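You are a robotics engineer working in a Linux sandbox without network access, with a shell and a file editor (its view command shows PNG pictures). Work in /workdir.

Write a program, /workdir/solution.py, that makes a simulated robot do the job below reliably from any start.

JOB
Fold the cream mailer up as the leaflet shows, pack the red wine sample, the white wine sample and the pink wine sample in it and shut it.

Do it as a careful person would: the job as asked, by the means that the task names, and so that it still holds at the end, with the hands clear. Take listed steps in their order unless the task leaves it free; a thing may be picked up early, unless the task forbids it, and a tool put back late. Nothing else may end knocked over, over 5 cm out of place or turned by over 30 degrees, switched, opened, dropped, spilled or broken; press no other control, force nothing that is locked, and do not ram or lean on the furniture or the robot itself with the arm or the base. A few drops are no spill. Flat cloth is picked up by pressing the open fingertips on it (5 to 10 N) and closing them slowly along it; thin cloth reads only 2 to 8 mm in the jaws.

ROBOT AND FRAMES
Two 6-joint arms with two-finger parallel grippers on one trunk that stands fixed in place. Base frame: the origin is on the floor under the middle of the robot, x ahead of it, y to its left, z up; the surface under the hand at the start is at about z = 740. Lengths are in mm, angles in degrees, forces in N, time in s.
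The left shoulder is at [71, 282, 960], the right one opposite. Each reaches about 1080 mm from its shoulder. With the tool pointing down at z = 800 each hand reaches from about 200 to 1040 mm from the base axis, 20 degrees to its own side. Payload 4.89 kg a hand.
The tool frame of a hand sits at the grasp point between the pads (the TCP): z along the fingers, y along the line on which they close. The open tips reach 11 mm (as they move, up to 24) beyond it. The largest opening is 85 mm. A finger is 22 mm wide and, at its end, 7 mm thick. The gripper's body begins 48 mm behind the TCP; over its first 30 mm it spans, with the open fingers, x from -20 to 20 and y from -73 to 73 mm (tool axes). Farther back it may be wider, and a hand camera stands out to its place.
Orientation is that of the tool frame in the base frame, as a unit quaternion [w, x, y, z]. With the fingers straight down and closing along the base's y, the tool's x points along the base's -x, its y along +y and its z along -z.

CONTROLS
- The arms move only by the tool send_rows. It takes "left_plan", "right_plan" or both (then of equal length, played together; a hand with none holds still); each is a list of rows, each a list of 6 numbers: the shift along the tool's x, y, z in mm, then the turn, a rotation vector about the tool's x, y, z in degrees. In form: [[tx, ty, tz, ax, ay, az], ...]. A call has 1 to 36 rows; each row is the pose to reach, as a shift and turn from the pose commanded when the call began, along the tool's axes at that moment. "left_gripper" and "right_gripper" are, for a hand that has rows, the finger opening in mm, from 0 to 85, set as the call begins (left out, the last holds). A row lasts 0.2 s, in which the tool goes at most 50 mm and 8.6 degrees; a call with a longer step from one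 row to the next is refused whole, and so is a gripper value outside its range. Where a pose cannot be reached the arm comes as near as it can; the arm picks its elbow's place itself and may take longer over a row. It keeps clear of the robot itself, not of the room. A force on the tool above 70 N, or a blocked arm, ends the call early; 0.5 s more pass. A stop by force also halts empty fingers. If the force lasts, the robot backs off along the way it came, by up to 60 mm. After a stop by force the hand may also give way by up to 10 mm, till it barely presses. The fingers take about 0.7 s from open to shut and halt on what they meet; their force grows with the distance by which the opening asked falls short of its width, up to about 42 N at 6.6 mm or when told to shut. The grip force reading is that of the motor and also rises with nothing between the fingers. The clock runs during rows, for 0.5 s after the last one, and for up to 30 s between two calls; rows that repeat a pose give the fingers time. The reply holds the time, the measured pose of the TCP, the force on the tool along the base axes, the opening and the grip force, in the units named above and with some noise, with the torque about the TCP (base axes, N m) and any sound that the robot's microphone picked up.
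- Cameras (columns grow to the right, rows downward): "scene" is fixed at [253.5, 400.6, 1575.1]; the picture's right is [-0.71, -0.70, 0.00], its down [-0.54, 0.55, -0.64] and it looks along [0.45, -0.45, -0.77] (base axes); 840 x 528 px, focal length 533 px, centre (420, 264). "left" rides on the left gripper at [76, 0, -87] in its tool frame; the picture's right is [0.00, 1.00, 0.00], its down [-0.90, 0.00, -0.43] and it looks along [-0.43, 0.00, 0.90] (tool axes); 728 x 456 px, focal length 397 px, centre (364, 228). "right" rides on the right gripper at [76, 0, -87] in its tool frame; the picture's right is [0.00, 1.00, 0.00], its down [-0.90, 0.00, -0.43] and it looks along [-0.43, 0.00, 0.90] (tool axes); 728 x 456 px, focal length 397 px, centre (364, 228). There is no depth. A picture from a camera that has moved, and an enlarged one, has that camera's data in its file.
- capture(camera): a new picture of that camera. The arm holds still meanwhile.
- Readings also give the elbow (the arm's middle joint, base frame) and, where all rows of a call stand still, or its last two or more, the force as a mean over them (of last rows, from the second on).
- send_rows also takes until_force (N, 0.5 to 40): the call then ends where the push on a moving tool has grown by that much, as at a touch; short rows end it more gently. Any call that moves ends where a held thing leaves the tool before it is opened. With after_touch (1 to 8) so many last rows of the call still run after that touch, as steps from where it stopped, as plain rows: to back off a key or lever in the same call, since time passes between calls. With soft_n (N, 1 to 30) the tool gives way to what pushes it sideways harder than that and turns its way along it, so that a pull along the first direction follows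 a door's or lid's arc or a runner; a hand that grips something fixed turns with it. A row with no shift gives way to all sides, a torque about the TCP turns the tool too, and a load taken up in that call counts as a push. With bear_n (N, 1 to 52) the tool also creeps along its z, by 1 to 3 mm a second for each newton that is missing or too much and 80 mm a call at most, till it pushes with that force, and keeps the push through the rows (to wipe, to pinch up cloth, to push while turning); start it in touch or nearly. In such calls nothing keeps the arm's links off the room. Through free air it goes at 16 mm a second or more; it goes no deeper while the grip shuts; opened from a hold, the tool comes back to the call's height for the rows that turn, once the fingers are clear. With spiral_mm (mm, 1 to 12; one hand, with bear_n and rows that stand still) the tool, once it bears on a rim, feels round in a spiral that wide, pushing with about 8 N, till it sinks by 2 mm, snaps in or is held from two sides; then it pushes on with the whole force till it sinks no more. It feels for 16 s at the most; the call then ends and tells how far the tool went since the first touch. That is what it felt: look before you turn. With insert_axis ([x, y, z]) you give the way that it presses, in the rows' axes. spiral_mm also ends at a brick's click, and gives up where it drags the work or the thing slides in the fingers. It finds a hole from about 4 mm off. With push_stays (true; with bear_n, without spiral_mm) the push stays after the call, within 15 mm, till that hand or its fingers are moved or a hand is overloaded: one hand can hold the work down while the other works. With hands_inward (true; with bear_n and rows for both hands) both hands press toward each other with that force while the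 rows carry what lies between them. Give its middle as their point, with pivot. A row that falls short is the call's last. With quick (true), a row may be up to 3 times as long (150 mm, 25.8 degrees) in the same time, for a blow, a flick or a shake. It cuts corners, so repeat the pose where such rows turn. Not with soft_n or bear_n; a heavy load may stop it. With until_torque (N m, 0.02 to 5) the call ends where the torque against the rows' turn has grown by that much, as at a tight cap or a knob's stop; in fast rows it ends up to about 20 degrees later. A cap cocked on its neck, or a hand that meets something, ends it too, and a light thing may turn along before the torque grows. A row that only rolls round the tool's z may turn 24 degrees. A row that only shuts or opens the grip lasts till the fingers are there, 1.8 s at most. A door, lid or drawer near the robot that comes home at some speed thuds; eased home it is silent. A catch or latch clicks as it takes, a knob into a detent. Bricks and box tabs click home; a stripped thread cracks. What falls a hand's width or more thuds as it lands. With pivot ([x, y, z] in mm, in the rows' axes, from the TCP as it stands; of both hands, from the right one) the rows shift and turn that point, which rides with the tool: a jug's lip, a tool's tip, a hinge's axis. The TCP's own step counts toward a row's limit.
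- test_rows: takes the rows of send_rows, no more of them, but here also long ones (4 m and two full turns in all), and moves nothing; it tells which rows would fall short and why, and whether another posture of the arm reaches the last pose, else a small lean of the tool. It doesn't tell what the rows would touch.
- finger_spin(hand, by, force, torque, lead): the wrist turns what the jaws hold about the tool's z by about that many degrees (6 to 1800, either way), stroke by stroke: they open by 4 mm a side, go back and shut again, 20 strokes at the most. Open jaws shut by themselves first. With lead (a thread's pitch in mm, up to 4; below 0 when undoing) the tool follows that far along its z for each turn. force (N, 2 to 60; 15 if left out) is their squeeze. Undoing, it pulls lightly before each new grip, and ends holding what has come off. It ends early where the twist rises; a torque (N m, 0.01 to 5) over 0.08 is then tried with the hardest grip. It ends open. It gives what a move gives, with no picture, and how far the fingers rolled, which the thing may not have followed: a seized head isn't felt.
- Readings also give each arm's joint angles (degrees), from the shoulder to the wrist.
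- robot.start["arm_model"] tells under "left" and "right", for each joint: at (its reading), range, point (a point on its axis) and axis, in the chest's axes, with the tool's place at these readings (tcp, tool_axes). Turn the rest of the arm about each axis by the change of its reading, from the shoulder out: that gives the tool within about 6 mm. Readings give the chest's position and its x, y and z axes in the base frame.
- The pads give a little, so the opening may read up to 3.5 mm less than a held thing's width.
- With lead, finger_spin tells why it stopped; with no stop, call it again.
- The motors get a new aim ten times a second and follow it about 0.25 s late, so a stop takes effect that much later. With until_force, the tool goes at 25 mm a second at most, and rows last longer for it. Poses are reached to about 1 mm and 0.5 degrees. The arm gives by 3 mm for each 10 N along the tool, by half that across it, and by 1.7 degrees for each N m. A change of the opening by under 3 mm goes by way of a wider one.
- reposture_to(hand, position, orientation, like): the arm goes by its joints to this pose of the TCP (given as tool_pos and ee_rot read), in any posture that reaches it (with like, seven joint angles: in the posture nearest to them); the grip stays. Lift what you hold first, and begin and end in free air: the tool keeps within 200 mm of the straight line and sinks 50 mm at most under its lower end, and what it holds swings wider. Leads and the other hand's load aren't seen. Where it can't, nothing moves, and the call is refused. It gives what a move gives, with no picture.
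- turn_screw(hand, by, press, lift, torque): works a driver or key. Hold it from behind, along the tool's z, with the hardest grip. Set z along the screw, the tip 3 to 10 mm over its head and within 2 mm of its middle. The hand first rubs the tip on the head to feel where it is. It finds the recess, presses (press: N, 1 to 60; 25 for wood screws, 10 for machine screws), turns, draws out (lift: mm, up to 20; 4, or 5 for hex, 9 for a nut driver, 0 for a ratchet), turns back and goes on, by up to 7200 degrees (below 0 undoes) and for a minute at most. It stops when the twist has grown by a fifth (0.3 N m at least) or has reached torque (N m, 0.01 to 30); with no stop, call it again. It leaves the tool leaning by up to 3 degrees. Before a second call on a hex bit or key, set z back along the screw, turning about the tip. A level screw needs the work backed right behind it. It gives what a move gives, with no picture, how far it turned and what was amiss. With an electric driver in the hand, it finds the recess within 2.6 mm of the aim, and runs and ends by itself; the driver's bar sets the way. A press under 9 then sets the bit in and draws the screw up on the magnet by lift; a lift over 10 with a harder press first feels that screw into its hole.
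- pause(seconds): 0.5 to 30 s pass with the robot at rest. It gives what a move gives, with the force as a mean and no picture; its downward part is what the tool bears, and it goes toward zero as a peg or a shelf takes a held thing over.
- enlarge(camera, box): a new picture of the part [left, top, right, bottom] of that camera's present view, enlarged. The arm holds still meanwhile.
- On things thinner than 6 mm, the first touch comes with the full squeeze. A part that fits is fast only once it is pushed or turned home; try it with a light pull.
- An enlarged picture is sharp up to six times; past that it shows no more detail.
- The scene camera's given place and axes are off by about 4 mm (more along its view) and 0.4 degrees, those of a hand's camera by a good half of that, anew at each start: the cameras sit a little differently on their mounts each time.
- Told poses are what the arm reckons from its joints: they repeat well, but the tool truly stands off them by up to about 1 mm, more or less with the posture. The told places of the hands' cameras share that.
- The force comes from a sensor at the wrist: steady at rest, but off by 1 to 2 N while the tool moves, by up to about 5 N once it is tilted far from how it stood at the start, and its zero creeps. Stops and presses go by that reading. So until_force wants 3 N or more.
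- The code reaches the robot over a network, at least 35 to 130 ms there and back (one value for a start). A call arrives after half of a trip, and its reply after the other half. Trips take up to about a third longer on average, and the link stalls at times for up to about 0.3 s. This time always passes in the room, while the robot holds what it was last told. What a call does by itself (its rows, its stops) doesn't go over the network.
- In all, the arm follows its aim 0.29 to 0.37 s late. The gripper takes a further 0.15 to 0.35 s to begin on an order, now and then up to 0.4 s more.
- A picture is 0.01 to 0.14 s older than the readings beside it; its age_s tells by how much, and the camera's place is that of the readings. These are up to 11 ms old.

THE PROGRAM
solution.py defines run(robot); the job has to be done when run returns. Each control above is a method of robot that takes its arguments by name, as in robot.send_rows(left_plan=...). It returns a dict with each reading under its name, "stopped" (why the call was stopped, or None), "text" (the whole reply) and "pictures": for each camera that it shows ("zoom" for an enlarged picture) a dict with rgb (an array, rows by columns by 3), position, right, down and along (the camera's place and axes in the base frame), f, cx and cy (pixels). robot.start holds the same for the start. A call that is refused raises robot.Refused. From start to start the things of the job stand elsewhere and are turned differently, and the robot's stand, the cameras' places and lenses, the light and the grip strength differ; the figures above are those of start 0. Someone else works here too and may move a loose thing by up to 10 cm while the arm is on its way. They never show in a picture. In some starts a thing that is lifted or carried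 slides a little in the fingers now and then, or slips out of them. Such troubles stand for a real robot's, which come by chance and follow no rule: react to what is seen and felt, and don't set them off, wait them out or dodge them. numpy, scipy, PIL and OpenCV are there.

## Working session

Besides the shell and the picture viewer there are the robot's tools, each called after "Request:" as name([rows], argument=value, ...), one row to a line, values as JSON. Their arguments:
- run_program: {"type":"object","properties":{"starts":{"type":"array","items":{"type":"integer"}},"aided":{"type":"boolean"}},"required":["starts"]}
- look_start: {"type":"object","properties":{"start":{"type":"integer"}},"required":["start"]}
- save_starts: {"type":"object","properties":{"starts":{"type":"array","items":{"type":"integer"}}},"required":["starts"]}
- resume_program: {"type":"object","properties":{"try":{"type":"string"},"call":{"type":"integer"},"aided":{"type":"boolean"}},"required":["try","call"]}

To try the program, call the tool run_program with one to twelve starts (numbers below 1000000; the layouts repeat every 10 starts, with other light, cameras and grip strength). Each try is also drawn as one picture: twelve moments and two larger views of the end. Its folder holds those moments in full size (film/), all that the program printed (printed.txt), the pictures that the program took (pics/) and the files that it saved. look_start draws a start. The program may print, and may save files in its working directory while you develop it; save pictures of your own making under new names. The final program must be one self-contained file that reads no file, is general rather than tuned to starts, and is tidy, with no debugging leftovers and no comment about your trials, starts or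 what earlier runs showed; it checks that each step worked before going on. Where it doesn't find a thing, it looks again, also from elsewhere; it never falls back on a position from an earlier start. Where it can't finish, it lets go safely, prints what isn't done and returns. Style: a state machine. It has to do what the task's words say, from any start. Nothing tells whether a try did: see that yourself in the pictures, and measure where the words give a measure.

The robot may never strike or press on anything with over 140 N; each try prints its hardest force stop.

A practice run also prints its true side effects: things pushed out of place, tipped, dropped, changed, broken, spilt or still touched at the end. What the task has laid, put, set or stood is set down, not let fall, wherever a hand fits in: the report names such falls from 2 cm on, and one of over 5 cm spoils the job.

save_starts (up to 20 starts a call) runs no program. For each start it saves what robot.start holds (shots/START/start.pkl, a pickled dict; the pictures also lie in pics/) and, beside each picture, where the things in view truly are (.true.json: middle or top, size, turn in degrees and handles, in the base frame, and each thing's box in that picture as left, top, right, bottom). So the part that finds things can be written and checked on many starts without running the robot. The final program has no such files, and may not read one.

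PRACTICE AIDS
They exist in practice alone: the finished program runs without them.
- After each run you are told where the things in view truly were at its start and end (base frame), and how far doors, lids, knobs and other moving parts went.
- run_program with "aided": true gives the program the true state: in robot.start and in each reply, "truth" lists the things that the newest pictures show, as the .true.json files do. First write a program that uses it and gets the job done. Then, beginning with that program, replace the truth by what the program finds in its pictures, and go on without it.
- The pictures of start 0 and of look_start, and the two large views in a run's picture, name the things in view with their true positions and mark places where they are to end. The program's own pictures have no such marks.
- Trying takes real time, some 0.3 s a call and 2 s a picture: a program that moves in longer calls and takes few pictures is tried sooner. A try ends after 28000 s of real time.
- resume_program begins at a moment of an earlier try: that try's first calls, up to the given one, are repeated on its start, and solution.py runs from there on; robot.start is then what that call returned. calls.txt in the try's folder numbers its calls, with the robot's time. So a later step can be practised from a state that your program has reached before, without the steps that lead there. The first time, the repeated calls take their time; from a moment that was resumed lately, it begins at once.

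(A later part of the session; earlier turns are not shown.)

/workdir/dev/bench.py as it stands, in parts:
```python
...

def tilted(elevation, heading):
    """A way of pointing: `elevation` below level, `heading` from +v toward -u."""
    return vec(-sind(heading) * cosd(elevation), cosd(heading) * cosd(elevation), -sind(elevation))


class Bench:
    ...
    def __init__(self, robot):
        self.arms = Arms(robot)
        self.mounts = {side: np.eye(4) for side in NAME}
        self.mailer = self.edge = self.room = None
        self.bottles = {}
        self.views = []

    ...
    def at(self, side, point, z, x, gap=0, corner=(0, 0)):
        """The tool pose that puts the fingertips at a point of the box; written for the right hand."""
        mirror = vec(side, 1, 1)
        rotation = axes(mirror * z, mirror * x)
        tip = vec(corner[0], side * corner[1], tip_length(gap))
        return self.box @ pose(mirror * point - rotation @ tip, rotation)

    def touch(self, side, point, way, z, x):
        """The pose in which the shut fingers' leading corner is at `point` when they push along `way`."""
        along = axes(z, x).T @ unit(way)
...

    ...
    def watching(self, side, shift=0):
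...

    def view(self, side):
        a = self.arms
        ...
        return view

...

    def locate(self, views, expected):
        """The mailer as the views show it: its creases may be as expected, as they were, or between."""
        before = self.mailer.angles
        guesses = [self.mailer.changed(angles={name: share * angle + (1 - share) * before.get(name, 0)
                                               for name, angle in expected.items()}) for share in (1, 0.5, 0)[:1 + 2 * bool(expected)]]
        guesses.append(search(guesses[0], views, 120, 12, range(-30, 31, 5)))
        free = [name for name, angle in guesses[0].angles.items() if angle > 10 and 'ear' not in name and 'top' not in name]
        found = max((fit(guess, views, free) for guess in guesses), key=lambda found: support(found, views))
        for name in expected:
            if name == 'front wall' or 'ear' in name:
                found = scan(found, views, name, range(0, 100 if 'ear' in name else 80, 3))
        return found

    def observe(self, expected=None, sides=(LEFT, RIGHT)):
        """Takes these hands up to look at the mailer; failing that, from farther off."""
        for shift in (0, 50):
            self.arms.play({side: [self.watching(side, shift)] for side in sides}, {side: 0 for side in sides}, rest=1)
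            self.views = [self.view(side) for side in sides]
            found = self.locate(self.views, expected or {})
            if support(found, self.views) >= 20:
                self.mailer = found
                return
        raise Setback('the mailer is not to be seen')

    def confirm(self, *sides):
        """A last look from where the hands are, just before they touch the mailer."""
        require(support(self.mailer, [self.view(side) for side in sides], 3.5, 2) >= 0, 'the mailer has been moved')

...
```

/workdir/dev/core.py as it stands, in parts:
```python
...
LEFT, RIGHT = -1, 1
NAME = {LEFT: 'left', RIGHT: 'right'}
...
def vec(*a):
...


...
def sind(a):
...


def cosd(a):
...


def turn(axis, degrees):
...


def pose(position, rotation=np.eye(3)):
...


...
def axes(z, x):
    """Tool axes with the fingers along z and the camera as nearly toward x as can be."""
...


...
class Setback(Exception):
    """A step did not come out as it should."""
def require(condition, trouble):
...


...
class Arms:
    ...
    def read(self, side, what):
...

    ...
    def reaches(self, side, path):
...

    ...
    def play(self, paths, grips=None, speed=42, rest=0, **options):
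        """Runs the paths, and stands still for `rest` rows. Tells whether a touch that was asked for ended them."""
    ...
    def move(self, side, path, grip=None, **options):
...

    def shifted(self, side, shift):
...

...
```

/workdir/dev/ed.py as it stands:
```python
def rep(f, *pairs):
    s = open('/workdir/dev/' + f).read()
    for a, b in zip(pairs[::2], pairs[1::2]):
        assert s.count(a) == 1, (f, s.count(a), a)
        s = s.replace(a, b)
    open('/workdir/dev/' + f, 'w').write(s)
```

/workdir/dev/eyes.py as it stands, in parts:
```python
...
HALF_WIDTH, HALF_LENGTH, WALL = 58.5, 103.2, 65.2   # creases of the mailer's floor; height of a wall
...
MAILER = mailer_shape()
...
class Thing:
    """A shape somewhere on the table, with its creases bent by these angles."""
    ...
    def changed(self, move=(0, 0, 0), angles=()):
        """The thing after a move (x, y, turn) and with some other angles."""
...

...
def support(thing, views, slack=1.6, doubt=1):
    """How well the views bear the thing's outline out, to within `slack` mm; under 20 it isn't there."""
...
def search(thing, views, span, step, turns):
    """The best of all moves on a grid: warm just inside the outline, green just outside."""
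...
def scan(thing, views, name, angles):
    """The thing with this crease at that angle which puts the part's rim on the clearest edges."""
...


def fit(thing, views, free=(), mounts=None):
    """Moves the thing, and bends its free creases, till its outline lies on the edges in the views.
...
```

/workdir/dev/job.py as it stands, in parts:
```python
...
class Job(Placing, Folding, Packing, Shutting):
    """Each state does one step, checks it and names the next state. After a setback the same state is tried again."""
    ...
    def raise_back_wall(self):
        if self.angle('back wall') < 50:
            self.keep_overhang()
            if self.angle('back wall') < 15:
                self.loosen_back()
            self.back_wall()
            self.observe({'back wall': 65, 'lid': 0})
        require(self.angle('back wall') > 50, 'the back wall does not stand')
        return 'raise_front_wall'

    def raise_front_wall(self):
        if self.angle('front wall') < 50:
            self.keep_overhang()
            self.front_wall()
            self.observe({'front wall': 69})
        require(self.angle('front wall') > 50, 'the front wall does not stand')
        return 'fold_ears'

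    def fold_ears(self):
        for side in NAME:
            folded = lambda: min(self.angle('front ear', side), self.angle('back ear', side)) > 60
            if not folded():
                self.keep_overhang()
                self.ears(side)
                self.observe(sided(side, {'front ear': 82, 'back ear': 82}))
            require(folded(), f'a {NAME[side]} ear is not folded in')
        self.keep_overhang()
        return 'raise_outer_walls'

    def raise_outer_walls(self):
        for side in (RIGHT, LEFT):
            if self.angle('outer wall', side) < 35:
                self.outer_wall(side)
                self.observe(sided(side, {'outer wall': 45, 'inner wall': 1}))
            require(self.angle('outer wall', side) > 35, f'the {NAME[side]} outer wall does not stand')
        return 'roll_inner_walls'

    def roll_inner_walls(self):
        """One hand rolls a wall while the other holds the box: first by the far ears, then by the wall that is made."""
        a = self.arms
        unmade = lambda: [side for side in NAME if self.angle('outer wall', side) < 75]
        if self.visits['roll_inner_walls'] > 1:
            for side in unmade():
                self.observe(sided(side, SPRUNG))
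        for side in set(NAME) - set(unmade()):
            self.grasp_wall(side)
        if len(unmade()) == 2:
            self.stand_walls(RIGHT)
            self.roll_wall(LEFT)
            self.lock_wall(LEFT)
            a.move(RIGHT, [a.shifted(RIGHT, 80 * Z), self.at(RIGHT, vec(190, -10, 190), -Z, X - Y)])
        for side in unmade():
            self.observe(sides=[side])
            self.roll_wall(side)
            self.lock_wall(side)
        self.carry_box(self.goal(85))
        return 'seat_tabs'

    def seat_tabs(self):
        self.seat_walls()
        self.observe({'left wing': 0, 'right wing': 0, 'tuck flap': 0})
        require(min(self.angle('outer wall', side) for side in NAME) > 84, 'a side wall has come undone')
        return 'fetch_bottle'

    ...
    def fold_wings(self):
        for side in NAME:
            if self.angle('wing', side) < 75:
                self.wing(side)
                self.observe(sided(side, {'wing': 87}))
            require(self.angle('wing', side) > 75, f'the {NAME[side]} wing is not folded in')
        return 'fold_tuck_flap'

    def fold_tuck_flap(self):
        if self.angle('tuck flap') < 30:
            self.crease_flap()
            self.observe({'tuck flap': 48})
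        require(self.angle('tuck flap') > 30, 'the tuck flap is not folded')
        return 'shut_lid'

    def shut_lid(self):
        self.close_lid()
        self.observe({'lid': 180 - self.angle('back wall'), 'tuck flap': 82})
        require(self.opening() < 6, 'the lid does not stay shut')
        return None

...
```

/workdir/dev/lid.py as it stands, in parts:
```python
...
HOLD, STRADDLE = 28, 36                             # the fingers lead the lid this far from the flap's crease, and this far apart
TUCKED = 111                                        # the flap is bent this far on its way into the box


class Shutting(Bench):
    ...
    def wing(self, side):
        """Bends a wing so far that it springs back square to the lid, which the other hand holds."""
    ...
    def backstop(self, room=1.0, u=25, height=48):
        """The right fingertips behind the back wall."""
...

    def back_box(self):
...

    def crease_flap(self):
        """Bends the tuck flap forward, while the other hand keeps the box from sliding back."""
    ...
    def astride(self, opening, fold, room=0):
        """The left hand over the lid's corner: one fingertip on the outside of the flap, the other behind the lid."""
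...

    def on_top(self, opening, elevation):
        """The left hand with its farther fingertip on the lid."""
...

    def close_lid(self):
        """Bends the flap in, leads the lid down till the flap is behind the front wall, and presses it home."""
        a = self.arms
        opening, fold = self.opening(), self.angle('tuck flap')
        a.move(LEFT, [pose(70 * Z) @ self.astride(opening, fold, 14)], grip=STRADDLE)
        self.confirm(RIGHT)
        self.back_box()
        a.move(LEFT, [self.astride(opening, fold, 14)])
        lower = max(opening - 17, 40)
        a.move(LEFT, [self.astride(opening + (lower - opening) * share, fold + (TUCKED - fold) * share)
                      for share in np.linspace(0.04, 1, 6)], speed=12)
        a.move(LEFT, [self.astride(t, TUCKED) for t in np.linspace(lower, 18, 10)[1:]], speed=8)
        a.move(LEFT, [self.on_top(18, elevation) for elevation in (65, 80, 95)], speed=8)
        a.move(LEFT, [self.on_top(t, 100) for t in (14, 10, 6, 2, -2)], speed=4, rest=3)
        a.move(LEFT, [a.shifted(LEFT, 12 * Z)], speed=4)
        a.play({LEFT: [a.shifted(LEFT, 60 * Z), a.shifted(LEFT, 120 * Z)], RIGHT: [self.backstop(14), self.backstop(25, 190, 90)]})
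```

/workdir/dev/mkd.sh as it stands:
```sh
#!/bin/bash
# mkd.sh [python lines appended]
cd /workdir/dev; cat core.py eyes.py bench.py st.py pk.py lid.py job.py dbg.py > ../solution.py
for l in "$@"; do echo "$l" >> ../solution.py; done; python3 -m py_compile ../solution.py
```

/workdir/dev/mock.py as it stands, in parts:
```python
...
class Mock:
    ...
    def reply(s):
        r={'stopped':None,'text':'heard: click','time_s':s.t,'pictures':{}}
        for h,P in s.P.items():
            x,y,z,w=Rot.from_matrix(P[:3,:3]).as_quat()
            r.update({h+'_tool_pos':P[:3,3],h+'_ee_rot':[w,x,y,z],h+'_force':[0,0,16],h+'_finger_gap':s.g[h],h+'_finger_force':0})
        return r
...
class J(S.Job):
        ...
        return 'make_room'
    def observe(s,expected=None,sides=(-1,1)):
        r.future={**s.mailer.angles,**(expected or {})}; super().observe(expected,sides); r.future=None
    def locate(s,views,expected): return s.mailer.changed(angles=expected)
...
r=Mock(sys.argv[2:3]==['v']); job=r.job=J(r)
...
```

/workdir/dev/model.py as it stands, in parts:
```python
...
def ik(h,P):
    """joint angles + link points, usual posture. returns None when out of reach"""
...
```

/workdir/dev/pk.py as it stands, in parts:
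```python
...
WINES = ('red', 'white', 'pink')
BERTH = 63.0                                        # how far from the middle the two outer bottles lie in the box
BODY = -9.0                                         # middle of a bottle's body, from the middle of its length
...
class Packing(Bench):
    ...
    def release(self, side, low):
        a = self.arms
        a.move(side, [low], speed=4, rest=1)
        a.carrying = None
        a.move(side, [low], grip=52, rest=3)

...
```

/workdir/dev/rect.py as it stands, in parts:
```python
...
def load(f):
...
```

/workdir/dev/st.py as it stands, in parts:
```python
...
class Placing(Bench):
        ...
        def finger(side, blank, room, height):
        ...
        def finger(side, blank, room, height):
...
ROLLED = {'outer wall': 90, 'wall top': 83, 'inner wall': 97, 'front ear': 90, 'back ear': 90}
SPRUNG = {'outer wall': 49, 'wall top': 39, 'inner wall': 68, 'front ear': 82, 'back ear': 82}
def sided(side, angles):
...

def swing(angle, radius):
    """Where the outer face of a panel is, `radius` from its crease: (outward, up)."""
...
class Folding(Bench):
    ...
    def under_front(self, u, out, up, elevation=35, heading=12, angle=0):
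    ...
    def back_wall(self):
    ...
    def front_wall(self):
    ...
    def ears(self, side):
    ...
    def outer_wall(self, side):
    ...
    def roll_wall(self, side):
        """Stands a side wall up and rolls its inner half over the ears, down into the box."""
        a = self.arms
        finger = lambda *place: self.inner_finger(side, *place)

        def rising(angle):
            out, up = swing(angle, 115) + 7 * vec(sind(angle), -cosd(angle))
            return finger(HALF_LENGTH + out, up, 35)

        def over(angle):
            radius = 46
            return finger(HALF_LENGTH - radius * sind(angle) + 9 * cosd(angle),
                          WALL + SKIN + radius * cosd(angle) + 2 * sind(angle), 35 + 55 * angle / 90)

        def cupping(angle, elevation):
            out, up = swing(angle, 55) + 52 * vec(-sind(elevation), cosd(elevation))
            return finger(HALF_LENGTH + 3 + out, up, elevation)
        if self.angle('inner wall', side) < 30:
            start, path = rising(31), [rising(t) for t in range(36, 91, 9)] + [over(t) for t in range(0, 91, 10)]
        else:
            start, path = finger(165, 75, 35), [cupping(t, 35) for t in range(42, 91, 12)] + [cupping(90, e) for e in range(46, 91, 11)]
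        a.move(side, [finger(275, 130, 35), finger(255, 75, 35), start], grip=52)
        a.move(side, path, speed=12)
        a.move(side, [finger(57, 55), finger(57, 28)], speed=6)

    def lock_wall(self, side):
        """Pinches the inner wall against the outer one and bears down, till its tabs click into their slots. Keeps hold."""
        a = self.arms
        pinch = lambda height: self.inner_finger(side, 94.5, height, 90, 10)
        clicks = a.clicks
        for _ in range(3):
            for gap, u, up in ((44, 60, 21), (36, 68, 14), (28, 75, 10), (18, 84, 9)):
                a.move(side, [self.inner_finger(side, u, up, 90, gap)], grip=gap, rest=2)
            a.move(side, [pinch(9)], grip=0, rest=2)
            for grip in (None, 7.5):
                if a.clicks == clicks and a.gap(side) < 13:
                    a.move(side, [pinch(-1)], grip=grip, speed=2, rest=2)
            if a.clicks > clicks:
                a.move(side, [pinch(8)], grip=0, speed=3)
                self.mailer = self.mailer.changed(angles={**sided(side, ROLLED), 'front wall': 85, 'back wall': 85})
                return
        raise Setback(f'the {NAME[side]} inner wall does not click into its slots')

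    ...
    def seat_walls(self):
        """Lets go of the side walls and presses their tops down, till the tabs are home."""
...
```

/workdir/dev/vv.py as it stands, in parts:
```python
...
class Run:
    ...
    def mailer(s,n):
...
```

```bash
cd /workdir/runs; for r in 033_start9 036_start14 036_start18; do echo $r; grep -E " seen| truth| nudge" $r/trace.txt | sed -e 's/  */ /g; s/array//g' | cut -c1-220 | awk '!/nudge/ || NR%1==0' | sed -E 's/\| [lr]\[[^|]*//' ; done
```

```text
033_start9
#252 t=444 nudge | l*[-16.5 13.5 29.9] F[-0.2 -0.1 -0.5] g0.0 
#253 t=446 nudge | l*[-16.3 13.7 7.4] F[-0.8 0.1 -0.5] g0.0 
#254 t=448 nudge | l*[32.3 13.5 7.4] F[-1.1 -0.4 -0.5] g0.0 
#255 t=451 nudge | l*[23.2 13.4 38.9] F[-1.2 -0.6 -0.6] g0.0 
#271 seen [('red', ([64., 2.]), 180)]
#271 truth [('red', ([64.5, 3.5, 11. ]), 181)]
#291 t=504 nudge | l*[16.1 12.6 30.1] F[-1.2 -0.1 -0.8] g0.0 
#292 t=505 nudge | l*[16. 12.8 8.4] F[-1. -0. 0.] g0.0 
#293 t=507 nudge | l*[-32.4 12.3 8.5] F[-0.6 0.3 -0.1] g0.0 
#294 t=509 nudge | l*[-22.8 12.5 40.8] F[-0.8 -0.1 -0.5] g0.0 
#298 seen [('white', ([-68., 1.]), 180), ('red', ([66., 2.]), -176)]
#298 truth [('red', ([64.3, 3.4, 11. ]), 181), ('white', ([-67.7, 2.9, 11. ]), 181)]
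#321 seen [('pink', ([0., 6.]), 180), ('white', ([-68., 2.]), 180), ('red', ([64., 2.]), 180)]
#321 truth [('red', ([64.3, 3.3, 11. ]), 181), ('white', ([-67.7, 2.9, 11. ]), 181), ('pink', ([-0.8, 7.1, 11. ]), 180)]
036_start14
#211 t=400 nudge | l*[-15.4 -4.9 29.7] F[-0.8 0.1 -0.3] g0.0 
#212 t=401 nudge | l*[-15.8 -4.9 7.7] F[-0.8 -0.2 0.5] g0.0 
#213 t=403 nudge | l*[28.1 -5.6 7.2] F[-1.7 0.9 0. ] g0.0 
#214 t=405 nudge | l*[19.2 -5. 39.9] F[-0.4 -0. -0.3] g0.0 
#218 seen [('red', ([63., 7.]), -4)]
#218 truth [('red', ([62.8, 5.4, 11. ]), -1)]
#238 t=441 nudge | l*[16.2 12.9 29.5] F[-1.2 0.5 0.7] g0.0 
#239 t=442 nudge | l*[16.1 13. 7.6] F[-0.3 0.3 0.8] g0.0 
#240 t=445 nudge | l*[-27.4 12.9 8. ] F[-1. -0.1 -0.6] g0.0 
#241 t=446 nudge | l*[-18.7 13. 39.9] F[-0.7 -0.4 -0.3] g0.0 
#245 seen [('white', ([-65., 6.]), 180), ('red', ([63., 7.]), -4)]
#245 truth [('red', ([63.3, 5.2, 11. ]), -1), ('white', ([-62.7, 6.4, 11. ]), 181)]
#268 seen [('pink', ([-2., 2.]), 180), ('white', ([-68., 6.]), 180), ('red', ([65., 7.]), 0)]
#268 truth [('red', ([67.3, 5.4, 11. ]), -2), ('white', ([-66.7, 6.5, 11. ]), 180), ('pink', ([ 0.3, 2.5, 11. ]), 180)]
036_start18
#199 t=390 nudge | l*[-15.6 12. 30.6] F[ 0.1 0.8 -0.4] g0.0 
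#200 t=392 nudge | l*[-15.5 11.9 8.7] F[0.1 0.2 0.5] g0.0 
#201 t=394 nudge | l*[28.6 12. 8.6] F[ 0.2 0.4 -0.4] g0.0 
#202 t=396 nudge | l*[19.1 11.8 39.8] F[-0. -0.1 0.2] g0.0 
#206 seen [('red', ([65., 4.]), -176)]
#206 truth [('red', ([64.8, 5.8, 11. ]), 183)]
#226 t=432 nudge | l*[16.1 -6. 30.1] F[-0.5 0.3 0.2] g0.0 
#227 t=433 nudge | l*[16.3 -6. 8. ] F[0.4 0.2 0.8] g0.0 
#228 t=436 nudge | l*[-27.6 -5.5 8.4] F[0.6 0.6 0. ] g0.0 
#229 t=437 nudge | l*[-18.7 -6. 40.5] F[0.1 0.1 0.4] g0.0 
#233 seen [('white', ([-68., 4.]), 4), ('red', ([64., 4.]), -176)]
#233 truth [('red', ([64.6, 6. , 11. ]), 183), ('white', ([-63.5, 3.7, 11. ]), 1)]
#256 seen [('pink', ([-1., 5.]), 180), ('white', ([-66., 4.]), 4), ('red', ([65., 4.]), -176)]
#256 truth [('red', ([65.1, 5.9, 11. ]), 183), ('white', ([-62.9, 3.6, 11. ]), 1), ('pink', ([ 0.1, 6.2, 11. ]), 180)]
```

```bash
cd /workdir/runs; for r in 036_start14 036_start18; do grep -E " release| lay | pick | leave_box" $r/trace.txt | tail -11 | sed -e 's/  */ /g; s/array//g' | cut -c1-260 | sed -E 's/\| [lr]\[[^|]*//' ; done
```

```text
#253 t=463 pick | r*[388.7 180.5 29.7] F[-0.2 0.1 1. ] g66.3 
#254 t=465 pick | r*[388.6 180.6 7.5] F[-0.6 -0.3 1.3] g66.3 
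#255 t=467 pick | r*[388.7 181.5 3.3] F[-0.7 -0.2 1.1] g46.0 
#256 t=468 pick | r*[389. 181.4 24.9] F[-0.2 -0.3 -0.2] g46.0 
#257 t=470 lay | r*[239.9 14.2 28.6] F[0.2 0.5 0.5] g46.0 
#260 t=474 lay | r*[-0.3 11.3 34. ] F[-0.3 -0.3 0.6] g46.0 
#261 t=475 lay | r*[ 0.2 11.3 12.5] F[-0.1 0. 0.7] g46.0 
#262 t=476 release | r*[ 0.3 11.1 7.5] F[-0.2 0. 0.7] g46.0 
#263 t=478 release | r*[ 0.3 10.9 8.5] F[-0.2 -0.1 1.2] g52.0 
#264 t=480 lay | r*[ 0.3 11. 35. ] F[-0.4 0. 0.3] g52.0 
#265 t=482 leave_box | r*[150.6 -4.4 202.8] F[-0.6 0. 0.7] g52.0 
#241 t=457 pick | r*[407.3 12.2 30.1] F[ 0. 0.2 -0.1] g66.0 
#242 t=459 pick | r*[407.8 12.4 7.7] F[-0.4 0.2 0.1] g66.0 
#243 t=461 pick | r*[408.7 12.5 3.4] F[-0.2 -0.1 0.1] g46.0 
#244 t=462 pick | r*[408.9 12.2 25.5] F[-0.6 -0.4 -1.2] g46.0 
#245 t=465 lay | r*[239.2 13.6 28.6] F[ 0.6 0.2 -0.8] g46.0 
#248 t=468 lay | r*[-0.5 12.4 34.1] F[0.1 0.4 0. ] g46.0 
#249 t=470 lay | r*[-0.3 12.6 12.8] F[ 0.4 0.1 -0.3] g46.0 
#250 t=471 release | r*[-0.5 12.3 7.1] F[ 0. 0.1 -0.3] g46.0 
#251 t=473 release | r*[-0.5 12.1 8.1] F[0. 0.2 0.1] g52.0 
#252 t=475 lay | r*[-0.3 12.1 34.5] F[0.3 0.4 0. ] g52.0 
#253 t=477 leave_box | r*[150.3 -5.3 202.5] F[ 0. 0.2 -0.3] g52.0 
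```

```bash
cd /workdir/dev; cat > t.py <<'E'
from ed import rep
s=open('bench.py').read()
i=s.index("    def locate(self"); j=s.index("    def confirm(")
s=s[:i]+'''    def locate(self, views, expected):
        """The mailer as the views show it: its creases may be as expected, as they were, or between."""
        before = self.mailer.angles
        guesses = [self.mailer.changed(angles={name: share * angle + (1 - share) * before.get(name, 0)
                                               for name, angle in expected.items()}) for share in (1, 0.5, 0)[:1 + 2 * bool(expected)]]
        guesses.append(search(guesses[0], views, 120, 12, range(-30, 31, 5)))
        closing = self.angle('tuck flap') > 0
        free = [name for name, angle in guesses[0].angles.items() if angle > 10 and name.endswith('wall') and not closing]
        found = max((fit(guess, views, free) for guess in guesses), key=lambda found: support(found, views))
        for name in [*expected, *['lid'] * closing]:
            for ending, angles in SCANS.items():
                if name.endswith(ending) and (closing or name != 'lid'):
                    found = scan(found, views, name, angles)
        return found

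    def observe(self, *sides):
        """Takes these hands (or both) up to look at the mailer; failing that, from farther off."""
        for shift in (0, 50):
            self.arms.play({side: [self.watching(side, shift)] for side in sides or NAME}, {side: 0 for side in sides or NAME}, rest=1)
            self.views = [self.view(side) for side in sides or NAME]
            found = self.locate(self.views, self.expected)
            if support(found, self.views) >= 20:
                self.mailer, self.expected = found, {}
                return
        raise Setback('the mailer is not to be seen')

'''+s[j:]
open('bench.py','w').write(s)
E
echo; sed -n 1,200p ev.py
```

```text
from vv import *
from multiprocessing import Pool
def one(a):
    run,i=a; R=Run(run); l=R.log[i]; B=Bench.__new__(Bench)
    pl,A=l['before']; T=l['truth']
    if '029' in run: A={n:(T[short(n)]['now'] if abs(x)>10 and n not in l['expected'] else x if x>10 else 0) for n,x in A.items()}
    B.mailer=Thing(MAILER,pl,A); V=[R.view(n) for n in l['views']]; t0=time.time(); f=B.locate(V,l['expected']); b=T['base']
    o=f"{run[:3]}/{run[9:]} {l['views'][0]} s{support(f,V)} {time.time()-t0:.1f}s err {f.place[:2,3]-b['centre'][:2]} {(heading_of(f.place)-b['yaw']+180)%360-180:.1f}"
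    return o+''.join(f" {short(n)}={x:.0f}/{T[short(n)]['now']:.0f}" for n,x in f.angles.items() if short(n) in T and (abs(x-T[short(n)]['now'])>4 or n in l['expected'] and x>10))
if __name__=='__main__':
    J=[(r,i) for r in sys.argv[2:] for i,l in enumerate(Run(r).log) if eval(sys.argv[1])]
    for o in Pool(2).map(one,J): print(o)
```

```bash
cd /workdir/dev; cat > t.py <<'E'
from ed import rep
s=open('bench.py').read()
i=s.index("    def locate(self"); j=s.index("    def confirm(")
s=s[:i]+'''    def locate(self, views, expected):
        """The mailer as the views show it: its creases may be as expected, as they were, or between."""
        before = self.mailer.angles
        guesses = [self.mailer.changed(angles={name: share * angle + (1 - share) * before.get(name, 0)
                                               for name, angle in expected.items()}) for share in (1, 0.5, 0)[:1 + 2 * bool(expected)]]
        guesses.append(search(guesses[0], views, 120, 12, range(-30, 31, 5)))
        free = [name for name, angle in guesses[0].angles.items() if angle > 10 and name.endswith(('wall', 'flap'))]
        found = max((fit(guess, views, free) for guess in guesses), key=lambda found: support(found, views))
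        for name in expected:
            for part, angles in SCANNED.items():
                if name.endswith(part):
                    found = scan(found, views, name, angles)
        return found

    def observe(self, sides=(LEFT, RIGHT)):
        """Takes these hands up to look at the mailer; failing that, from farther off."""
        for shift in (0, 50):
            self.arms.play({side: [self.watching(side, shift)] for side in sides}, {side: 0 for side in sides}, rest=1)
            self.views = [self.view(side) for side in sides]
            found = self.locate(self.views, self.expected)
            if support(found, self.views) >= 20:
                self.mailer, self.expected = found, {}
                return
        raise Setback('the mailer is not to be seen')

    def fold(self, expected, action, *arguments):
        """Does what should leave the creases at these angles, and looks at what came of it."""
        self.expected = expected
        action(*arguments)
        self.observe()

'''+s[j:]
open('bench.py','w').write(s)
rep('bench.py', '''def tilted(''', '''# Parts that don't stand out against the table, and the angles at which they are looked for.
SCANNED = {'front wall': range(0, 80, 3), 'ear': range(0, 100, 3), 'wing': (0, 4, 8, *range(78, 100, 2)), 'lid': range(0, 104, 2)}


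def tilted(''', """        self.bottles = {}
""", """        self.bottles, self.expected = {}, {}
""")
rep('job.py', """            self.back_wall()
            self.observe({'back wall': 65, 'lid': 0})
""", """            self.fold({'back wall': 65}, self.back_wall)
""", """            self.front_wall()
            self.observe({'front wall': 69})
""", """            self.fold({'front wall': 69}, self.front_wall)
""", """                self.ears(side)
                self.observe(sided(side, {'front ear': 82, 'back ear': 82}))
""", """                self.fold(sided(side, {'front ear': 82, 'back ear': 82}), self.ears, side)
""", """                self.outer_wall(side)
                self.observe(sided(side, {'outer wall': 45, 'inner wall': 1}))
""", """                self.fold(sided(side, {'outer wall': 45}), self.outer_wall, side)
""", """        if self.visits['roll_inner_walls'] > 1:
            for side in unmade():
                self.observe(sided(side, SPRUNG))
""", "", """        self.seat_walls()
        self.observe({'left wing': 0, 'right wing': 0, 'tuck flap': 0})
""", """        self.seat_walls()
        self.observe()
""", """                self.wing(side)
                self.observe(sided(side, {'wing': 87}))
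""", """                self.fold(sided(side, {'wing': 87}), self.wing, side)
""", """            self.crease_flap()
            self.observe({'tuck flap': 48})
""", """            self.fold({'tuck flap': 48}, self.crease_flap)
""", """        self.close_lid()
        self.observe({'lid': 180 - self.angle('back wall'), 'tuck flap': 82})
        require(self.opening() < 6,""", """        if self.opening() > 4:
            self.fold({'lid': 180 - self.angle('back wall'), 'tuck flap': 82}, self.close_lid)
        require(self.opening() <= 4,""")
rep('st.py', """        a.move(side, [finger(275, 130, 35), finger(255, 75, 35), start], grip=52)
""", """        self.expected = sided(side, SPRUNG)
        a.move(side, [finger(275, 130, 35), finger(255, 75, 35), start], grip=52)
""", """                self.mailer = self.mailer.changed(angles={**sided(side, ROLLED), 'front wall': 85, 'back wall': 85})
""", """                self.mailer, self.expected = self.mailer.changed(angles={**sided(side, ROLLED), 'front wall': 85, 'back wall': 85}), {}
""")
s=open('lid.py').read()
i=s.index("    def close_lid(self")
s=s[:i]+'''    def close_lid(self):
        """Bends the flap in, leads the lid down till the flap is behind the front wall, and presses it home."""
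        a = self.arms
        opening, fold = self.opening(), self.angle('tuck flap')
        start = self.astride(opening, fold, 14) if opening > ENTERED else self.on_top(ENTERED, 95)
        a.move(LEFT, [pose(70 * Z) @ start], grip=STRADDLE)
        self.confirm(RIGHT)
        self.back_box()
        a.move(LEFT, [start])
        if opening > ENTERED:
            lower = max(opening - 17, 40)
            a.move(LEFT, [self.astride(opening + (lower - opening) * share, fold + (TUCKED - fold) * share)
                          for share in np.linspace(0.04, 1, 6)], speed=12)
            a.move(LEFT, [self.astride(t, TUCKED) for t in np.linspace(lower, ENTERED, 10)[1:]], speed=8)
            a.move(LEFT, [self.on_top(ENTERED, elevation) for elevation in (65, 80, 95)], speed=8)
        a.move(LEFT, [self.on_top(t, 100) for t in (14, 10, 6, 2, -2)], speed=4, rest=3)
        a.move(LEFT, [a.shifted(LEFT, 12 * Z)], speed=4)
        a.play({LEFT: [a.shifted(LEFT, 60 * Z), a.shifted(LEFT, 120 * Z)], RIGHT: [self.backstop(14), self.backstop(25, 190, 90)]})
'''
open('lid.py','w').write(s)
rep('lid.py', """on its way into the box
""", """on its way into the box
ENTERED = 18                                        # with the lid no farther open, the flap is behind the front wall
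""")
rep('pk.py', "BERTH = 63.0 ", "BERTH = 62.0 ", "grip=52, rest=3", "grip=50, rest=3")
rep('ev.py', "f=B.locate(V,l['expected'])", "E={n:x for n,x in l['expected'].items() if x>5}; f=B.locate(V,E)")
rep('mock.py', """    def observe(s,expected=None,sides=(-1,1)):
        r.future={**s.mailer.angles,**(expected or {})}; super().observe(expected,sides); r.future=None""", """    def observe(s,sides=(-1,1)):
        r.future={**s.mailer.angles,**s.expected}; super().observe(sides); r.future=None""")
E
python3 t.py; python3 ev.py "any(k in str(l['expected']) for k in ('wing','flap'))" 033_start9 035_start9 036_start14 036_start18 | cut -c1-200
```

```text
Traceback (most recent call last):
  File "/workdir/dev/ev.py", line 11, in <module>
    J=[(r,i) for r in sys.argv[2:] for i,l in enumerate(Run(r).log) if eval(sys.argv[1])]
                                                                       ~~~~^^^^^^^^^^^^^
  File "<string>", line 1, in <module>
  File "<string>", line 1, in <genexpr>
NameError: name 'l' is not defined
```

```bash
cd /workdir/dev; python3 ev.py "'wing' in str(l['expected']) or 'flap' in str(l['expected'])" 033_start9 035_start9 036_start14 036_start18 | cut -c1-200
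```

```text
033/9 332 s375 1.8s err [-0.4 -1.9] -0.2 lw=84/87
033/9 344 s386 1.3s err [-0.3 -1.6] -0.8 rw=82/86
033/9 357 s385 1.3s err [ 0.1 -1.8] -0.2 tf=48/47
033/9 374 s341 2.3s err [ 0.9 -1.4] -0.6 lid=50/54 tf=50/42
033/9 394 s348 3.0s err [-1.3 -2.2] -0.2 lid=56/56 fw=85/91 tf=45/42
033/9 414 s348 3.0s err [-0.8 -1.8] 0.3 lid=58/56 tf=43/42
033/9 434 s292 2.2s err [-0.8 -1.2] -0.1 lid=58/57 fw=79/91 tf=42/42
033/9 454 s357 2.5s err [-1.1 -0.9] -0.3 lid=58/57 fw=87/91 tf=41/42
033/9 474 s341 2.6s err [-1.1 -1.3] -0.3 lid=58/57 fw=83/91 tf=53/53
035/9 384 s381 2.5s err [-0.5 -1.8] -0.6 lid=98/97 tf=82/82
036/14 190 s310 1.2s err [-0.4  1.5] -1.0 rwt=88/84
036/14 279 s317 1.9s err [0.4 1.4] -0.4 rwt=88/84 lw=82/86
036/14 291 s327 1.5s err [0.1 1.4] -0.9 rwt=88/84 rw=86/87
036/14 304 s318 1.4s err [0.4 1.8] -0.6 rwt=88/84 tf=48/49
036/14 318 s323 2.1s err [-0.7  0.1] -0.1 lid=100/97 rwt=88/84 tf=82/82
036/14 335 s378 2.7s err [-1.5  0. ] -0.0 lid=94/91 tf=82/88
036/14 352 s369 3.1s err [-0.8  0.1] 0.0 lid=96/91 low=85/90 tf=84/88
036/14 369 s375 2.9s err [-0.5  0.3] 0.0 lid=96/91 tf=90/88
036/14 386 s375 2.2s err [-0.7  0.1] 0.1 lid=96/91 low=85/90 tf=84/88
036/14 403 s383 2.2s err [-0.8  0.1] 0.0 lid=96/91 tf=90/88
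036/18 178 s370 1.4s err [-2.4  1. ] 0.3
036/18 267 s393 1.7s err [-1.8  1.6] 0.4 lw=86/86
036/18 282 s403 1.4s err [-1.8  1.9] 0.3 lw=90/90
036/18 297 s380 1.5s err [-1.6  1.7] 0.4 lw=94/92
036/18 312 s374 1.3s err [-1.4  2. ] 0.4 lw=96/94
036/18 324 s367 1.5s err [-2.2  1.8] 0.4 lw=76/94 rw=84/88
036/18 339 s386 1.3s err [-1.3  1.5] 0.5 lw=76/94 rw=86/92
036/18 352 s410 1.6s err [-1.5  0.3] 0.4 lw=76/94 rw=87/92 tf=48/47
036/18 367 s202 2.8s err [-1.3  0.3] 0.3 lid=90/84 lw=76/94 rw=87/92 tf=82/92
```

```bash
cd /workdir/dev; sed -i 's/opening() > 4:/opening() > 3:/; s/opening() <= 4,/opening() <= 3,/' job.py; sed -i "s/r={'stopped':None,'text':'heard: click'/r={'stopped':None,'text':'heard: click'/" mock.py; ./mk.sh core.py eyes.py bench.py st.py pk.py lid.py job.py; python3 mock.py 2 2>&1 | tail -30 | cut -c1-200; cat > t.py <<'E'
import pickle, numpy as np, model as M
L=pickle.load(open('/tmp/mock2.pkl','rb'))
for l in L:
    for h,(P,g) in l['H'].items():
        k=M.ik(h,P); c=k['caps'][2:]
        x=min(min(a[0],b[0])-r for a,b,r in c)
        if x<215: print(l['n'],l['tag'],h,round(x),k['q'].round(),k['caps'][4][0].round())
E
python3 t.py
```

```text
move_aside red [732. 520.] lane 50
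move_aside pink [ 844. -332.] lane 50
  #29 t=45 turn_blank left+right 13rows D=806 q5=71 q6=73 dq=9 gg=125 aa=158 tab=58 arm=168 q3=83 bot=67 l-llw@11=51 <<<<
  #30 t=47 turn_blank left+right 3rows D=805 q5=71 q6=29 dq=2 gg=125 aa=157 tab=4 arm=115 q3=65 bot=44  <<<<
  #32 t=51 feel_table left 6rows D=690 q5=90 q6=15 dq=0 gg=124 aa=154 tab=-7 arm=111 q3=65 bot=37  <<<<
  #35 t=55 turn_blank left+right 4rows D=816 q5=71 q6=29 dq=10 gg=121 aa=147 tab=14 arm=130 q3=36 bot=110  <<<<
turn_blank -25.0  lane 50
  #160 t=313 lay left 3rows D=600 q5=85 q6=23 dq=1 gg=174 aa=110 tab=10 arm=123 q3=86 bot=294 l-riw@0=9 <<<<
  #181 t=343 lay left 3rows D=557 q5=86 q6=19 dq=1 gg=212 aa=164 tab=10 arm=123 q3=94 bot=348 l-liw@0=9 <<<<
  #227 t=426 back_box right 3rows D=748 q5=34 q6=19 dq=2 gg=98 aa=148 tab=23 arm=75 q3=50 r-bw@2=2 <<<<
  #235 t=446 back_box right 3rows D=748 q5=34 q6=19 dq=2 gg=146 aa=169 tab=23 arm=75 q3=50 r-bw@2=2 <<<<
The mailer is folded, packed and shut.
layout 2 lane 50 time 464 calls 243
1 overview left 93 [-10.  10.  88. 108.  82.  39.] [ 486.  359. 1312.]
1 overview right 93 [-10.  10.  88. 108.  82.  39.] [ 486. -359. 1312.]
2 overview left 118 [ 14.  14.  88. 120. 106. -41.] [ 451.  186. 1274.]
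2 overview right 118 [ 14.  14.  88. 120. 106. -41.] [ 451. -186. 1274.]
5 pick left 161 [-18.  20.  81. 113.  86.  18.] [ 556.  442. 1270.]
15 move_aside left 162 [-18.  21.  82. 114.  86.  18.] [ 556.  442. 1263.]
17 pick left 162 [-18.  21.  82. 114.  86.  18.] [ 556.  442. 1263.]
18 pick left 162 [-18.  21.  82. 114.  86.  18.] [ 556.  442. 1263.]
19 pick left 162 [-18.  21.  82. 114.  86.  18.] [ 556.  442. 1263.]
20 pick left 162 [-18.  21.  82. 114.  86.  18.] [ 556.  442. 1263.]
21 pick left 162 [-18.  21.  82. 114.  86.  18.] [ 556.  442. 1263.]
22 pick left 162 [-18.  21.  82. 114.  86.  18.] [ 556.  442. 1263.]
23 pick left 162 [-18.  21.  82. 114.  86.  18.] [ 556.  442. 1263.]
24 move_aside left 162 [-18.  21.  82. 114.  86.  18.] [ 556.  442. 1263.]
25 release left 162 [-18.  21.  82. 114.  86.  18.] [ 556.  442. 1263.]
26 release left 162 [-18.  21.  82. 114.  86.  18.] [ 556.  442. 1263.]
27 move_aside left 162 [-18.  21.  82. 114.  86.  18.] [ 556.  442. 1263.]
28 observe left 149 [-15.  18.  82. 103.  72.  81.] [ 543.  413. 1288.]
36 observe left 143 [-17.  18.  81. 101.  72.  83.] [ 540.  429. 1302.]
43 observe left 41 [ -3.   3. 100. 109.  73.  68.] [ 417.  306. 1291.]
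43 observe right 70 [  8.   7.  96. 113.  75.  57.] [ 419. -236. 1282.]
44 loosen_back left 148 [ 32.  60. 134. 248. 106. -12.] [191. 181. 746.]
45 press left 148 [ 32.  60. 134. 248. 106. -12.] [191. 181. 746.]
47 loosen_back left 148 [ 32.  53. 137. 244. 106. -12.] [191. 181. 784.]
48 unpress left 148 [ 32.  53. 137. 244. 106. -12.] [191. 181. 784.]
57 back_wall left 83 [ 14.   9. 139. 184.  86.   5.] [ 249.  236. 1013.]
58 observe left 42 [ -3.   3. 101. 110.  73.  68.] [ 417.  306. 1286.]
58 observe right 71 [  8.   7.  97. 114.  75.  57.] [ 419. -236. 1277.]
59 hold_floor left 42 [ -3.   3. 101. 110.  73.  68.] [ 417.  306. 1286.]
60 hold_floor left 42 [ -3.   3. 101. 110.  73.  68.] [ 417.  306. 1286.]
61 press left 42 [ -3.   3. 101. 110.  73.  68.] [ 417.  306. 1286.]
62 front_wall left 146 [ 28.  63. 136. 253. 103.  -9.] [189. 200. 740.]
64 front_wall left 111 [ -4.  13. 141. 176.  62.  49.] [ 287.  303. 1003.]
65 unpress left 111 [ -4.  13. 141. 176.  62.  49.] [ 287.  303. 1003.]
66 let_go left 111 [ -4.  13. 141. 176.  62.  49.] [ 287.  303. 1003.]
67 observe left 42 [ -3.   3. 101. 110.  73.  68.] [ 417.  306. 1286.]
67 observe right 71 [  8.   7.  97. 114.  75.  57.] [ 419. -236. 1277.]
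68 hold_floor left 42 [ -3.   3. 101. 110.  73.  68.] [ 417.  306. 1286.]
69 hold_floor left 42 [ -3.   3. 101. 110.  73.  68.] [ 417.  306. 1286.]
70 press left 42 [ -3.   3. 101. 110.  73.  68.] [ 417.  306. 1286.]
79 observe left 42 [ -3.   3. 101. 110.  73.  68.] [ 417.  306. 1286.]
79 observe right 71 [  8.   7.  97. 114.  75.  57.] [ 419. -236. 1277.]
80 hold_floor left 203 [ 12.  27.  98. 128.  72.  78.] [ 483.  195. 1116.]
80 hold_floor right 71 [  8.   7.  97. 114.  75.  57.] [ 419. -236. 1277.]
81 hold_floor right 71 [  8.   7.  97. 114.  75.  57.] [ 419. -236. 1277.]
82 press right 71 [  8.   7.  97. 114.  75.  57.] [ 419. -236. 1277.]
90 let_go left 187 [ 12.  24.  96. 124.  72.  78.] [ 483.  195. 1149.]
91 observe left 42 [ -3.   3. 101. 110.  73.  68.] [ 417.  306. 1286.]
91 observe right 71 [  8.   7.  97. 114.  75.  57.] [ 419. -236. 1277.]
92 hold_floor left 203 [ 12.  27.  98. 128.  72.  78.] [ 483.  195. 1116.]
92 hold_floor right 71 [  8.   7.  97. 114.  75.  57.] [ 419. -236. 1277.]
93 hold_floor right 71 [  8.   7.  97. 114.  75.  57.] [ 419. -236. 1277.]
94 press right 71 [  8.   7.  97. 114.  75.  57.] [ 419. -236. 1277.]
97 outer_wall right 72 [  4.   7. 140. 181.  81. -11.] [ 272. -271. 1022.]
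98 unpress right 72 [  4.   7. 140. 181.  81. -11.] [ 272. -271. 1022.]
99 let_go left 187 [ 12.  24.  96. 124.  72.  78.] [ 483.  195. 1149.]
99 let_go right 72 [  4.   7. 140. 181.  81. -11.] [ 272. -271. 1022.]
100 observe left 42 [ -3.   3. 101. 110.  73.  68.] [ 417.  306. 1286.]
100 observe right 71 [  8.   7.  97. 114.  75.  57.] [ 419. -236. 1277.]
101 hold_floor left 42 [ -3.   3. 101. 110.  73.  68.] [ 417.  306. 1286.]
102 hold_floor left 42 [ -3.   3. 101. 110.  73.  68.] [ 417.  306. 1286.]
103 press left 42 [ -3.   3. 101. 110.  73.  68.] [ 417.  306. 1286.]
106 outer_wall left 35 [-13.   2. 144. 177.  72.   4.] [ 270.  332. 1030.]
107 unpress left 35 [-13.   2. 144. 177.  72.   4.] [ 270.  332. 1030.]
108 let_go left 35 [-13.   2. 144. 177.  72.   4.] [ 270.  332. 1030.]
109 observe left 42 [ -3.   3. 101. 110.  73.  68.] [ 417.  306. 1286.]
109 observe right 71 [  8.   7.  97. 114.  75.  57.] [ 419. -236. 1277.]
110 stand_walls left 42 [ -3.   3. 101. 110.  73.  68.] [ 417.  306. 1286.]
111 stand_walls left 42 [ -3.   3. 101. 110.  73.  68.] [ 417.  306. 1286.]
112 stand_walls left 42 [ -3.   3. 101. 110.  73.  68.] [ 417.  306. 1286.]
113 stand_walls left 42 [ -3.   3. 101. 110.  73.  68.] [ 417.  306. 1286.]
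114 stand_walls left 42 [ -3.   3. 101. 110.  73.  68.] [ 417.  306. 1286.]
115 stand_walls left 42 [ -3.   3. 101. 110.  73.  68.] [ 417.  306. 1286.]
116 stand_walls left 42 [ -3.   3. 101. 110.  73.  68.] [ 417.  306. 1286.]
117 stand_walls left 42 [ -3.   3. 101. 110.  73.  68.] [ 417.  306. 1286.]
127 roll_inner_walls right 168 [ 14.  22.  92. 114.  90.  31.] [ 474. -178. 1196.]
128 observe right 71 [  8.   7.  97. 114.  75.  57.] [ 419. -236. 1277.]
145 observe left 98 [ -3.  11.  92. 109.  73.  68.] [ 474.  307. 1285.]
145 observe right 123 [  7.  15.  88. 112.  75.  58.] [ 476. -234. 1278.]
148 pick left 105 [ -6.  12.  93. 116.  89.   6.] [ 485.  333. 1268.]
148 pick right 123 [  7.  15.  88. 112.  75.  58.] [ 476. -234. 1278.]
149 pick right 123 [  7.  15.  88. 112.  75.  58.] [ 476. -234. 1278.]
150 pick right 123 [  7.  15.  88. 112.  75.  58.] [ 476. -234. 1278.]
151 pick right 123 [  7.  15.  88. 112.  75.  58.] [ 476. -234. 1278.]
152 pick right 123 [  7.  15.  88. 112.  75.  58.] [ 476. -234. 1278.]
153 pick right 123 [  7.  15.  88. 112.  75.  58.] [ 476. -234. 1278.]
154 pick right 123 [  7.  15.  88. 112.  75.  58.] [ 476. -234. 1278.]
155 lay right 123 [  7.  15.  88. 112.  75.  58.] [ 476. -234. 1278.]
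156 lay right 123 [  7.  15.  88. 112.  75.  58.] [ 476. -234. 1278.]
157 lay right 123 [  7.  15.  88. 112.  75.  58.] [ 476. -234. 1278.]
158 release right 123 [  7.  15.  88. 112.  75.  58.] [ 476. -234. 1278.]
159 release right 123 [  7.  15.  88. 112.  75.  58.] [ 476. -234. 1278.]
160 lay right 123 [  7.  15.  88. 112.  75.  58.] [ 476. -234. 1278.]
161 nudge right 123 [  7.  15.  88. 112.  75.  58.] [ 476. -234. 1278.]
162 nudge right 123 [  7.  15.  88. 112.  75.  58.] [ 476. -234. 1278.]
163 nudge right 123 [  7.  15.  88. 112.  75.  58.] [ 476. -234. 1278.]
164 nudge right 123 [  7.  15.  88. 112.  75.  58.] [ 476. -234. 1278.]
165 leave_box left 167 [  8.  21.  97. 130.  92.  -8.] [ 481.  222. 1163.]
165 leave_box right 123 [  7.  15.  88. 112.  75.  58.] [ 476. -234. 1278.]
166 observe left 99 [ -3.  11.  93. 110.  73.  68.] [ 474.  307. 1280.]
166 observe right 123 [  7.  15.  88. 112.  75.  58.] [ 476. -234. 1278.]
169 pick left 106 [ -6.  12.  93. 117.  89.   6.] [ 485.  333. 1263.]
169 pick right 123 [  7.  15.  88. 112.  75.  58.] [ 476. -234. 1278.]
170 pick right 123 [  7.  15.  88. 112.  75.  58.] [ 476. -234. 1278.]
171 pick right 123 [  7.  15.  88. 112.  75.  58.] [ 476. -234. 1278.]
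172 pick right 123 [  7.  15.  88. 112.  75.  58.] [ 476. -234. 1278.]
173 pick right 123 [  7.  15.  88. 112.  75.  58.] [ 476. -234. 1278.]
174 pick right 123 [  7.  15.  88. 112.  75.  58.] [ 476. -234. 1278.]
175 pick right 123 [  7.  15.  88. 112.  75.  58.] [ 476. -234. 1278.]
176 lay right 123 [  7.  15.  88. 112.  75.  58.] [ 476. -234. 1278.]
177 lay right 123 [  7.  15.  88. 112.  75.  58.] [ 476. -234. 1278.]
178 lay right 123 [  7.  15.  88. 112.  75.  58.] [ 476. -234. 1278.]
179 release right 123 [  7.  15.  88. 112.  75.  58.] [ 476. -234. 1278.]
180 release right 123 [  7.  15.  88. 112.  75.  58.] [ 476. -234. 1278.]
181 lay right 123 [  7.  15.  88. 112.  75.  58.] [ 476. -234. 1278.]
182 nudge right 123 [  7.  15.  88. 112.  75.  58.] [ 476. -234. 1278.]
183 nudge right 123 [  7.  15.  88. 112.  75.  58.] [ 476. -234. 1278.]
184 nudge right 123 [  7.  15.  88. 112.  75.  58.] [ 476. -234. 1278.]
185 nudge right 123 [  7.  15.  88. 112.  75.  58.] [ 476. -234. 1278.]
186 leave_box left 167 [  8.  21.  97. 130.  92.  -8.] [ 481.  222. 1163.]
186 leave_box right 123 [  7.  15.  88. 112.  75.  58.] [ 476. -234. 1278.]
187 observe left 99 [ -3.  11.  93. 110.  73.  68.] [ 474.  307. 1280.]
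187 observe right 123 [  7.  15.  88. 112.  75.  58.] [ 476. -234. 1278.]
190 pick left 99 [ -3.  11.  93. 110.  73.  68.] [ 474.  307. 1280.]
190 pick right 124 [  4.  14.  89. 116.  91.  -3.] [ 484. -259. 1268.]
191 pick left 99 [ -3.  11.  93. 110.  73.  68.] [ 474.  307. 1280.]
192 pick left 99 [ -3.  11.  93. 110.  73.  68.] [ 474.  307. 1280.]
193 pick left 99 [ -3.  11.  93. 110.  73.  68.] [ 474.  307. 1280.]
194 pick left 99 [ -3.  11.  93. 110.  73.  68.] [ 474.  307. 1280.]
195 pick left 99 [ -3.  11.  93. 110.  73.  68.] [ 474.  307. 1280.]
196 pick left 99 [ -3.  11.  93. 110.  73.  68.] [ 474.  307. 1280.]
197 lay left 99 [ -3.  11.  93. 110.  73.  68.] [ 474.  307. 1280.]
198 lay left 99 [ -3.  11.  93. 110.  73.  68.] [ 474.  307. 1280.]
199 lay left 99 [ -3.  11.  93. 110.  73.  68.] [ 474.  307. 1280.]
200 release left 99 [ -3.  11.  93. 110.  73.  68.] [ 474.  307. 1280.]
201 release left 99 [ -3.  11.  93. 110.  73.  68.] [ 474.  307. 1280.]
202 lay left 99 [ -3.  11.  93. 110.  73.  68.] [ 474.  307. 1280.]
203 leave_box left 99 [ -3.  11.  93. 110.  73.  68.] [ 474.  307. 1280.]
203 leave_box right 197 [ 17.  26.  89. 127.  94. -17.] [ 486. -146. 1159.]
204 observe left 99 [ -3.  11.  93. 110.  73.  68.] [ 474.  307. 1280.]
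204 observe right 126 [  7.  15.  89. 114.  75.  58.] [ 476. -234. 1267.]
205 hold_lid left 99 [ -3.  11.  93. 110.  73.  68.] [ 474.  307. 1280.]
206 hold_lid left 99 [ -3.  11.  93. 110.  73.  68.] [ 474.  307. 1280.]
207 hold_lid left 99 [ -3.  11.  93. 110.  73.  68.] [ 474.  307. 1280.]
210 wing left 172 [-17.  22.  97. 105.  52.  22.] [ 528.  426. 1176.]
211 wing left 172 [-17.  22.  97. 105.  52.  22.] [ 528.  426. 1176.]
212 wing left 172 [-17.  22.  97. 105.  52.  22.] [ 528.  426. 1176.]
213 observe left 99 [ -3.  11.  93. 110.  73.  68.] [ 474.  307. 1280.]
213 observe right 126 [  7.  15.  89. 114.  75.  58.] [ 476. -234. 1267.]
214 hold_lid right 126 [  7.  15.  89. 114.  75.  58.] [ 476. -234. 1267.]
215 hold_lid right 126 [  7.  15.  89. 114.  75.  58.] [ 476. -234. 1267.]
216 hold_lid right 126 [  7.  15.  89. 114.  75.  58.] [ 476. -234. 1267.]
219 wing right 183 [ -8.  23.  99. 115.  50.  10.] [ 519. -350. 1151.]
220 wing right 183 [ -8.  23.  99. 115.  50.  10.] [ 519. -350. 1151.]
221 wing right 183 [ -8.  23.  99. 115.  50.  10.] [ 519. -350. 1151.]
222 observe left 99 [ -3.  11.  93. 110.  73.  68.] [ 474.  307. 1280.]
222 observe right 126 [  7.  15.  89. 114.  75.  58.] [ 476. -234. 1267.]
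223 hold_lid right 126 [  7.  15.  89. 114.  75.  58.] [ 476. -234. 1267.]
224 hold_lid right 126 [  7.  15.  89. 114.  75.  58.] [ 476. -234. 1267.]
225 hold_lid right 126 [  7.  15.  89. 114.  75.  58.] [ 476. -234. 1267.]
231 crease_flap left 127 [ -6.  15. 118. 176.  56.  95.] [ 426.  325. 1065.]
232 observe left 99 [ -3.  11.  93. 110.  73.  68.] [ 474.  307. 1280.]
232 observe right 126 [  7.  15.  89. 114.  75.  58.] [ 476. -234. 1267.]
233 close_lid right 126 [  7.  15.  89. 114.  75.  58.] [ 476. -234. 1267.]
243 observe left 99 [ -3.  11.  93. 110.  73.  68.] [ 474.  307. 1280.]
243 observe right 126 [  7.  15.  89. 114.  75.  58.] [ 476. -234. 1267.]
```

```bash
cd /workdir/dev; cat > x6.py <<'E'
def run(robot):
    j = Job(robot); a = j.arms
    def limit(side, f):
        ok = lambda d: a.reaches(side, [pose((-d, 0, 0)) @ f])
        lo, hi = -24, 104
        for _ in range(5):
            m = (lo + hi) // 2
            lo, hi = (m, hi) if ok(m) else (lo, m)
        return lo
    a.play({s: [pose((560, -s * 200, 900), axes(vec(1, 0, -1), -Z))] for s in NAME})
    for lane in (-60, 0, 30, 60):
        j.mailer = Thing(MAILER, pose((605.5 + 28, lane, 740), turn(Z, -90)))
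        print(lane, {(e, h): limit(LEFT, j.under_front(60, 145, -18, e, h)) for e, h in ((35, 12), (35, 25), (35, 0), (42, 12), (42, 25))})
    for lane in (-60, 60):
        j.mailer = Thing(MAILER, pose((605.5 + 28, lane, 740), turn(Z, -90)))
        for side in NAME:
            def push(angle, v):
                out, up = swing(angle, 105)
                return j.touch(side, vec(HALF_LENGTH + out, v, up), vec(-sind(angle), 0, cosd(angle)), tilted(35, 15), -Z)
            print(lane, side, [limit(side, p) for p in (push(-9, -75), push(30, -80), j.at(side, vec(260, -90, 150), tilted(55, 20), -Y))])
        print([limit(LEFT, p) for p in (j.under_front(80, 145, 60, 55, 20), j.under_front(20, 140, 110), j.under_front(120, 145, 90, 55, 20), j.under_front(35, 145, 20))])
E
./mkd.sh "$(cat x6.py)"
```

```text
(no output)
```

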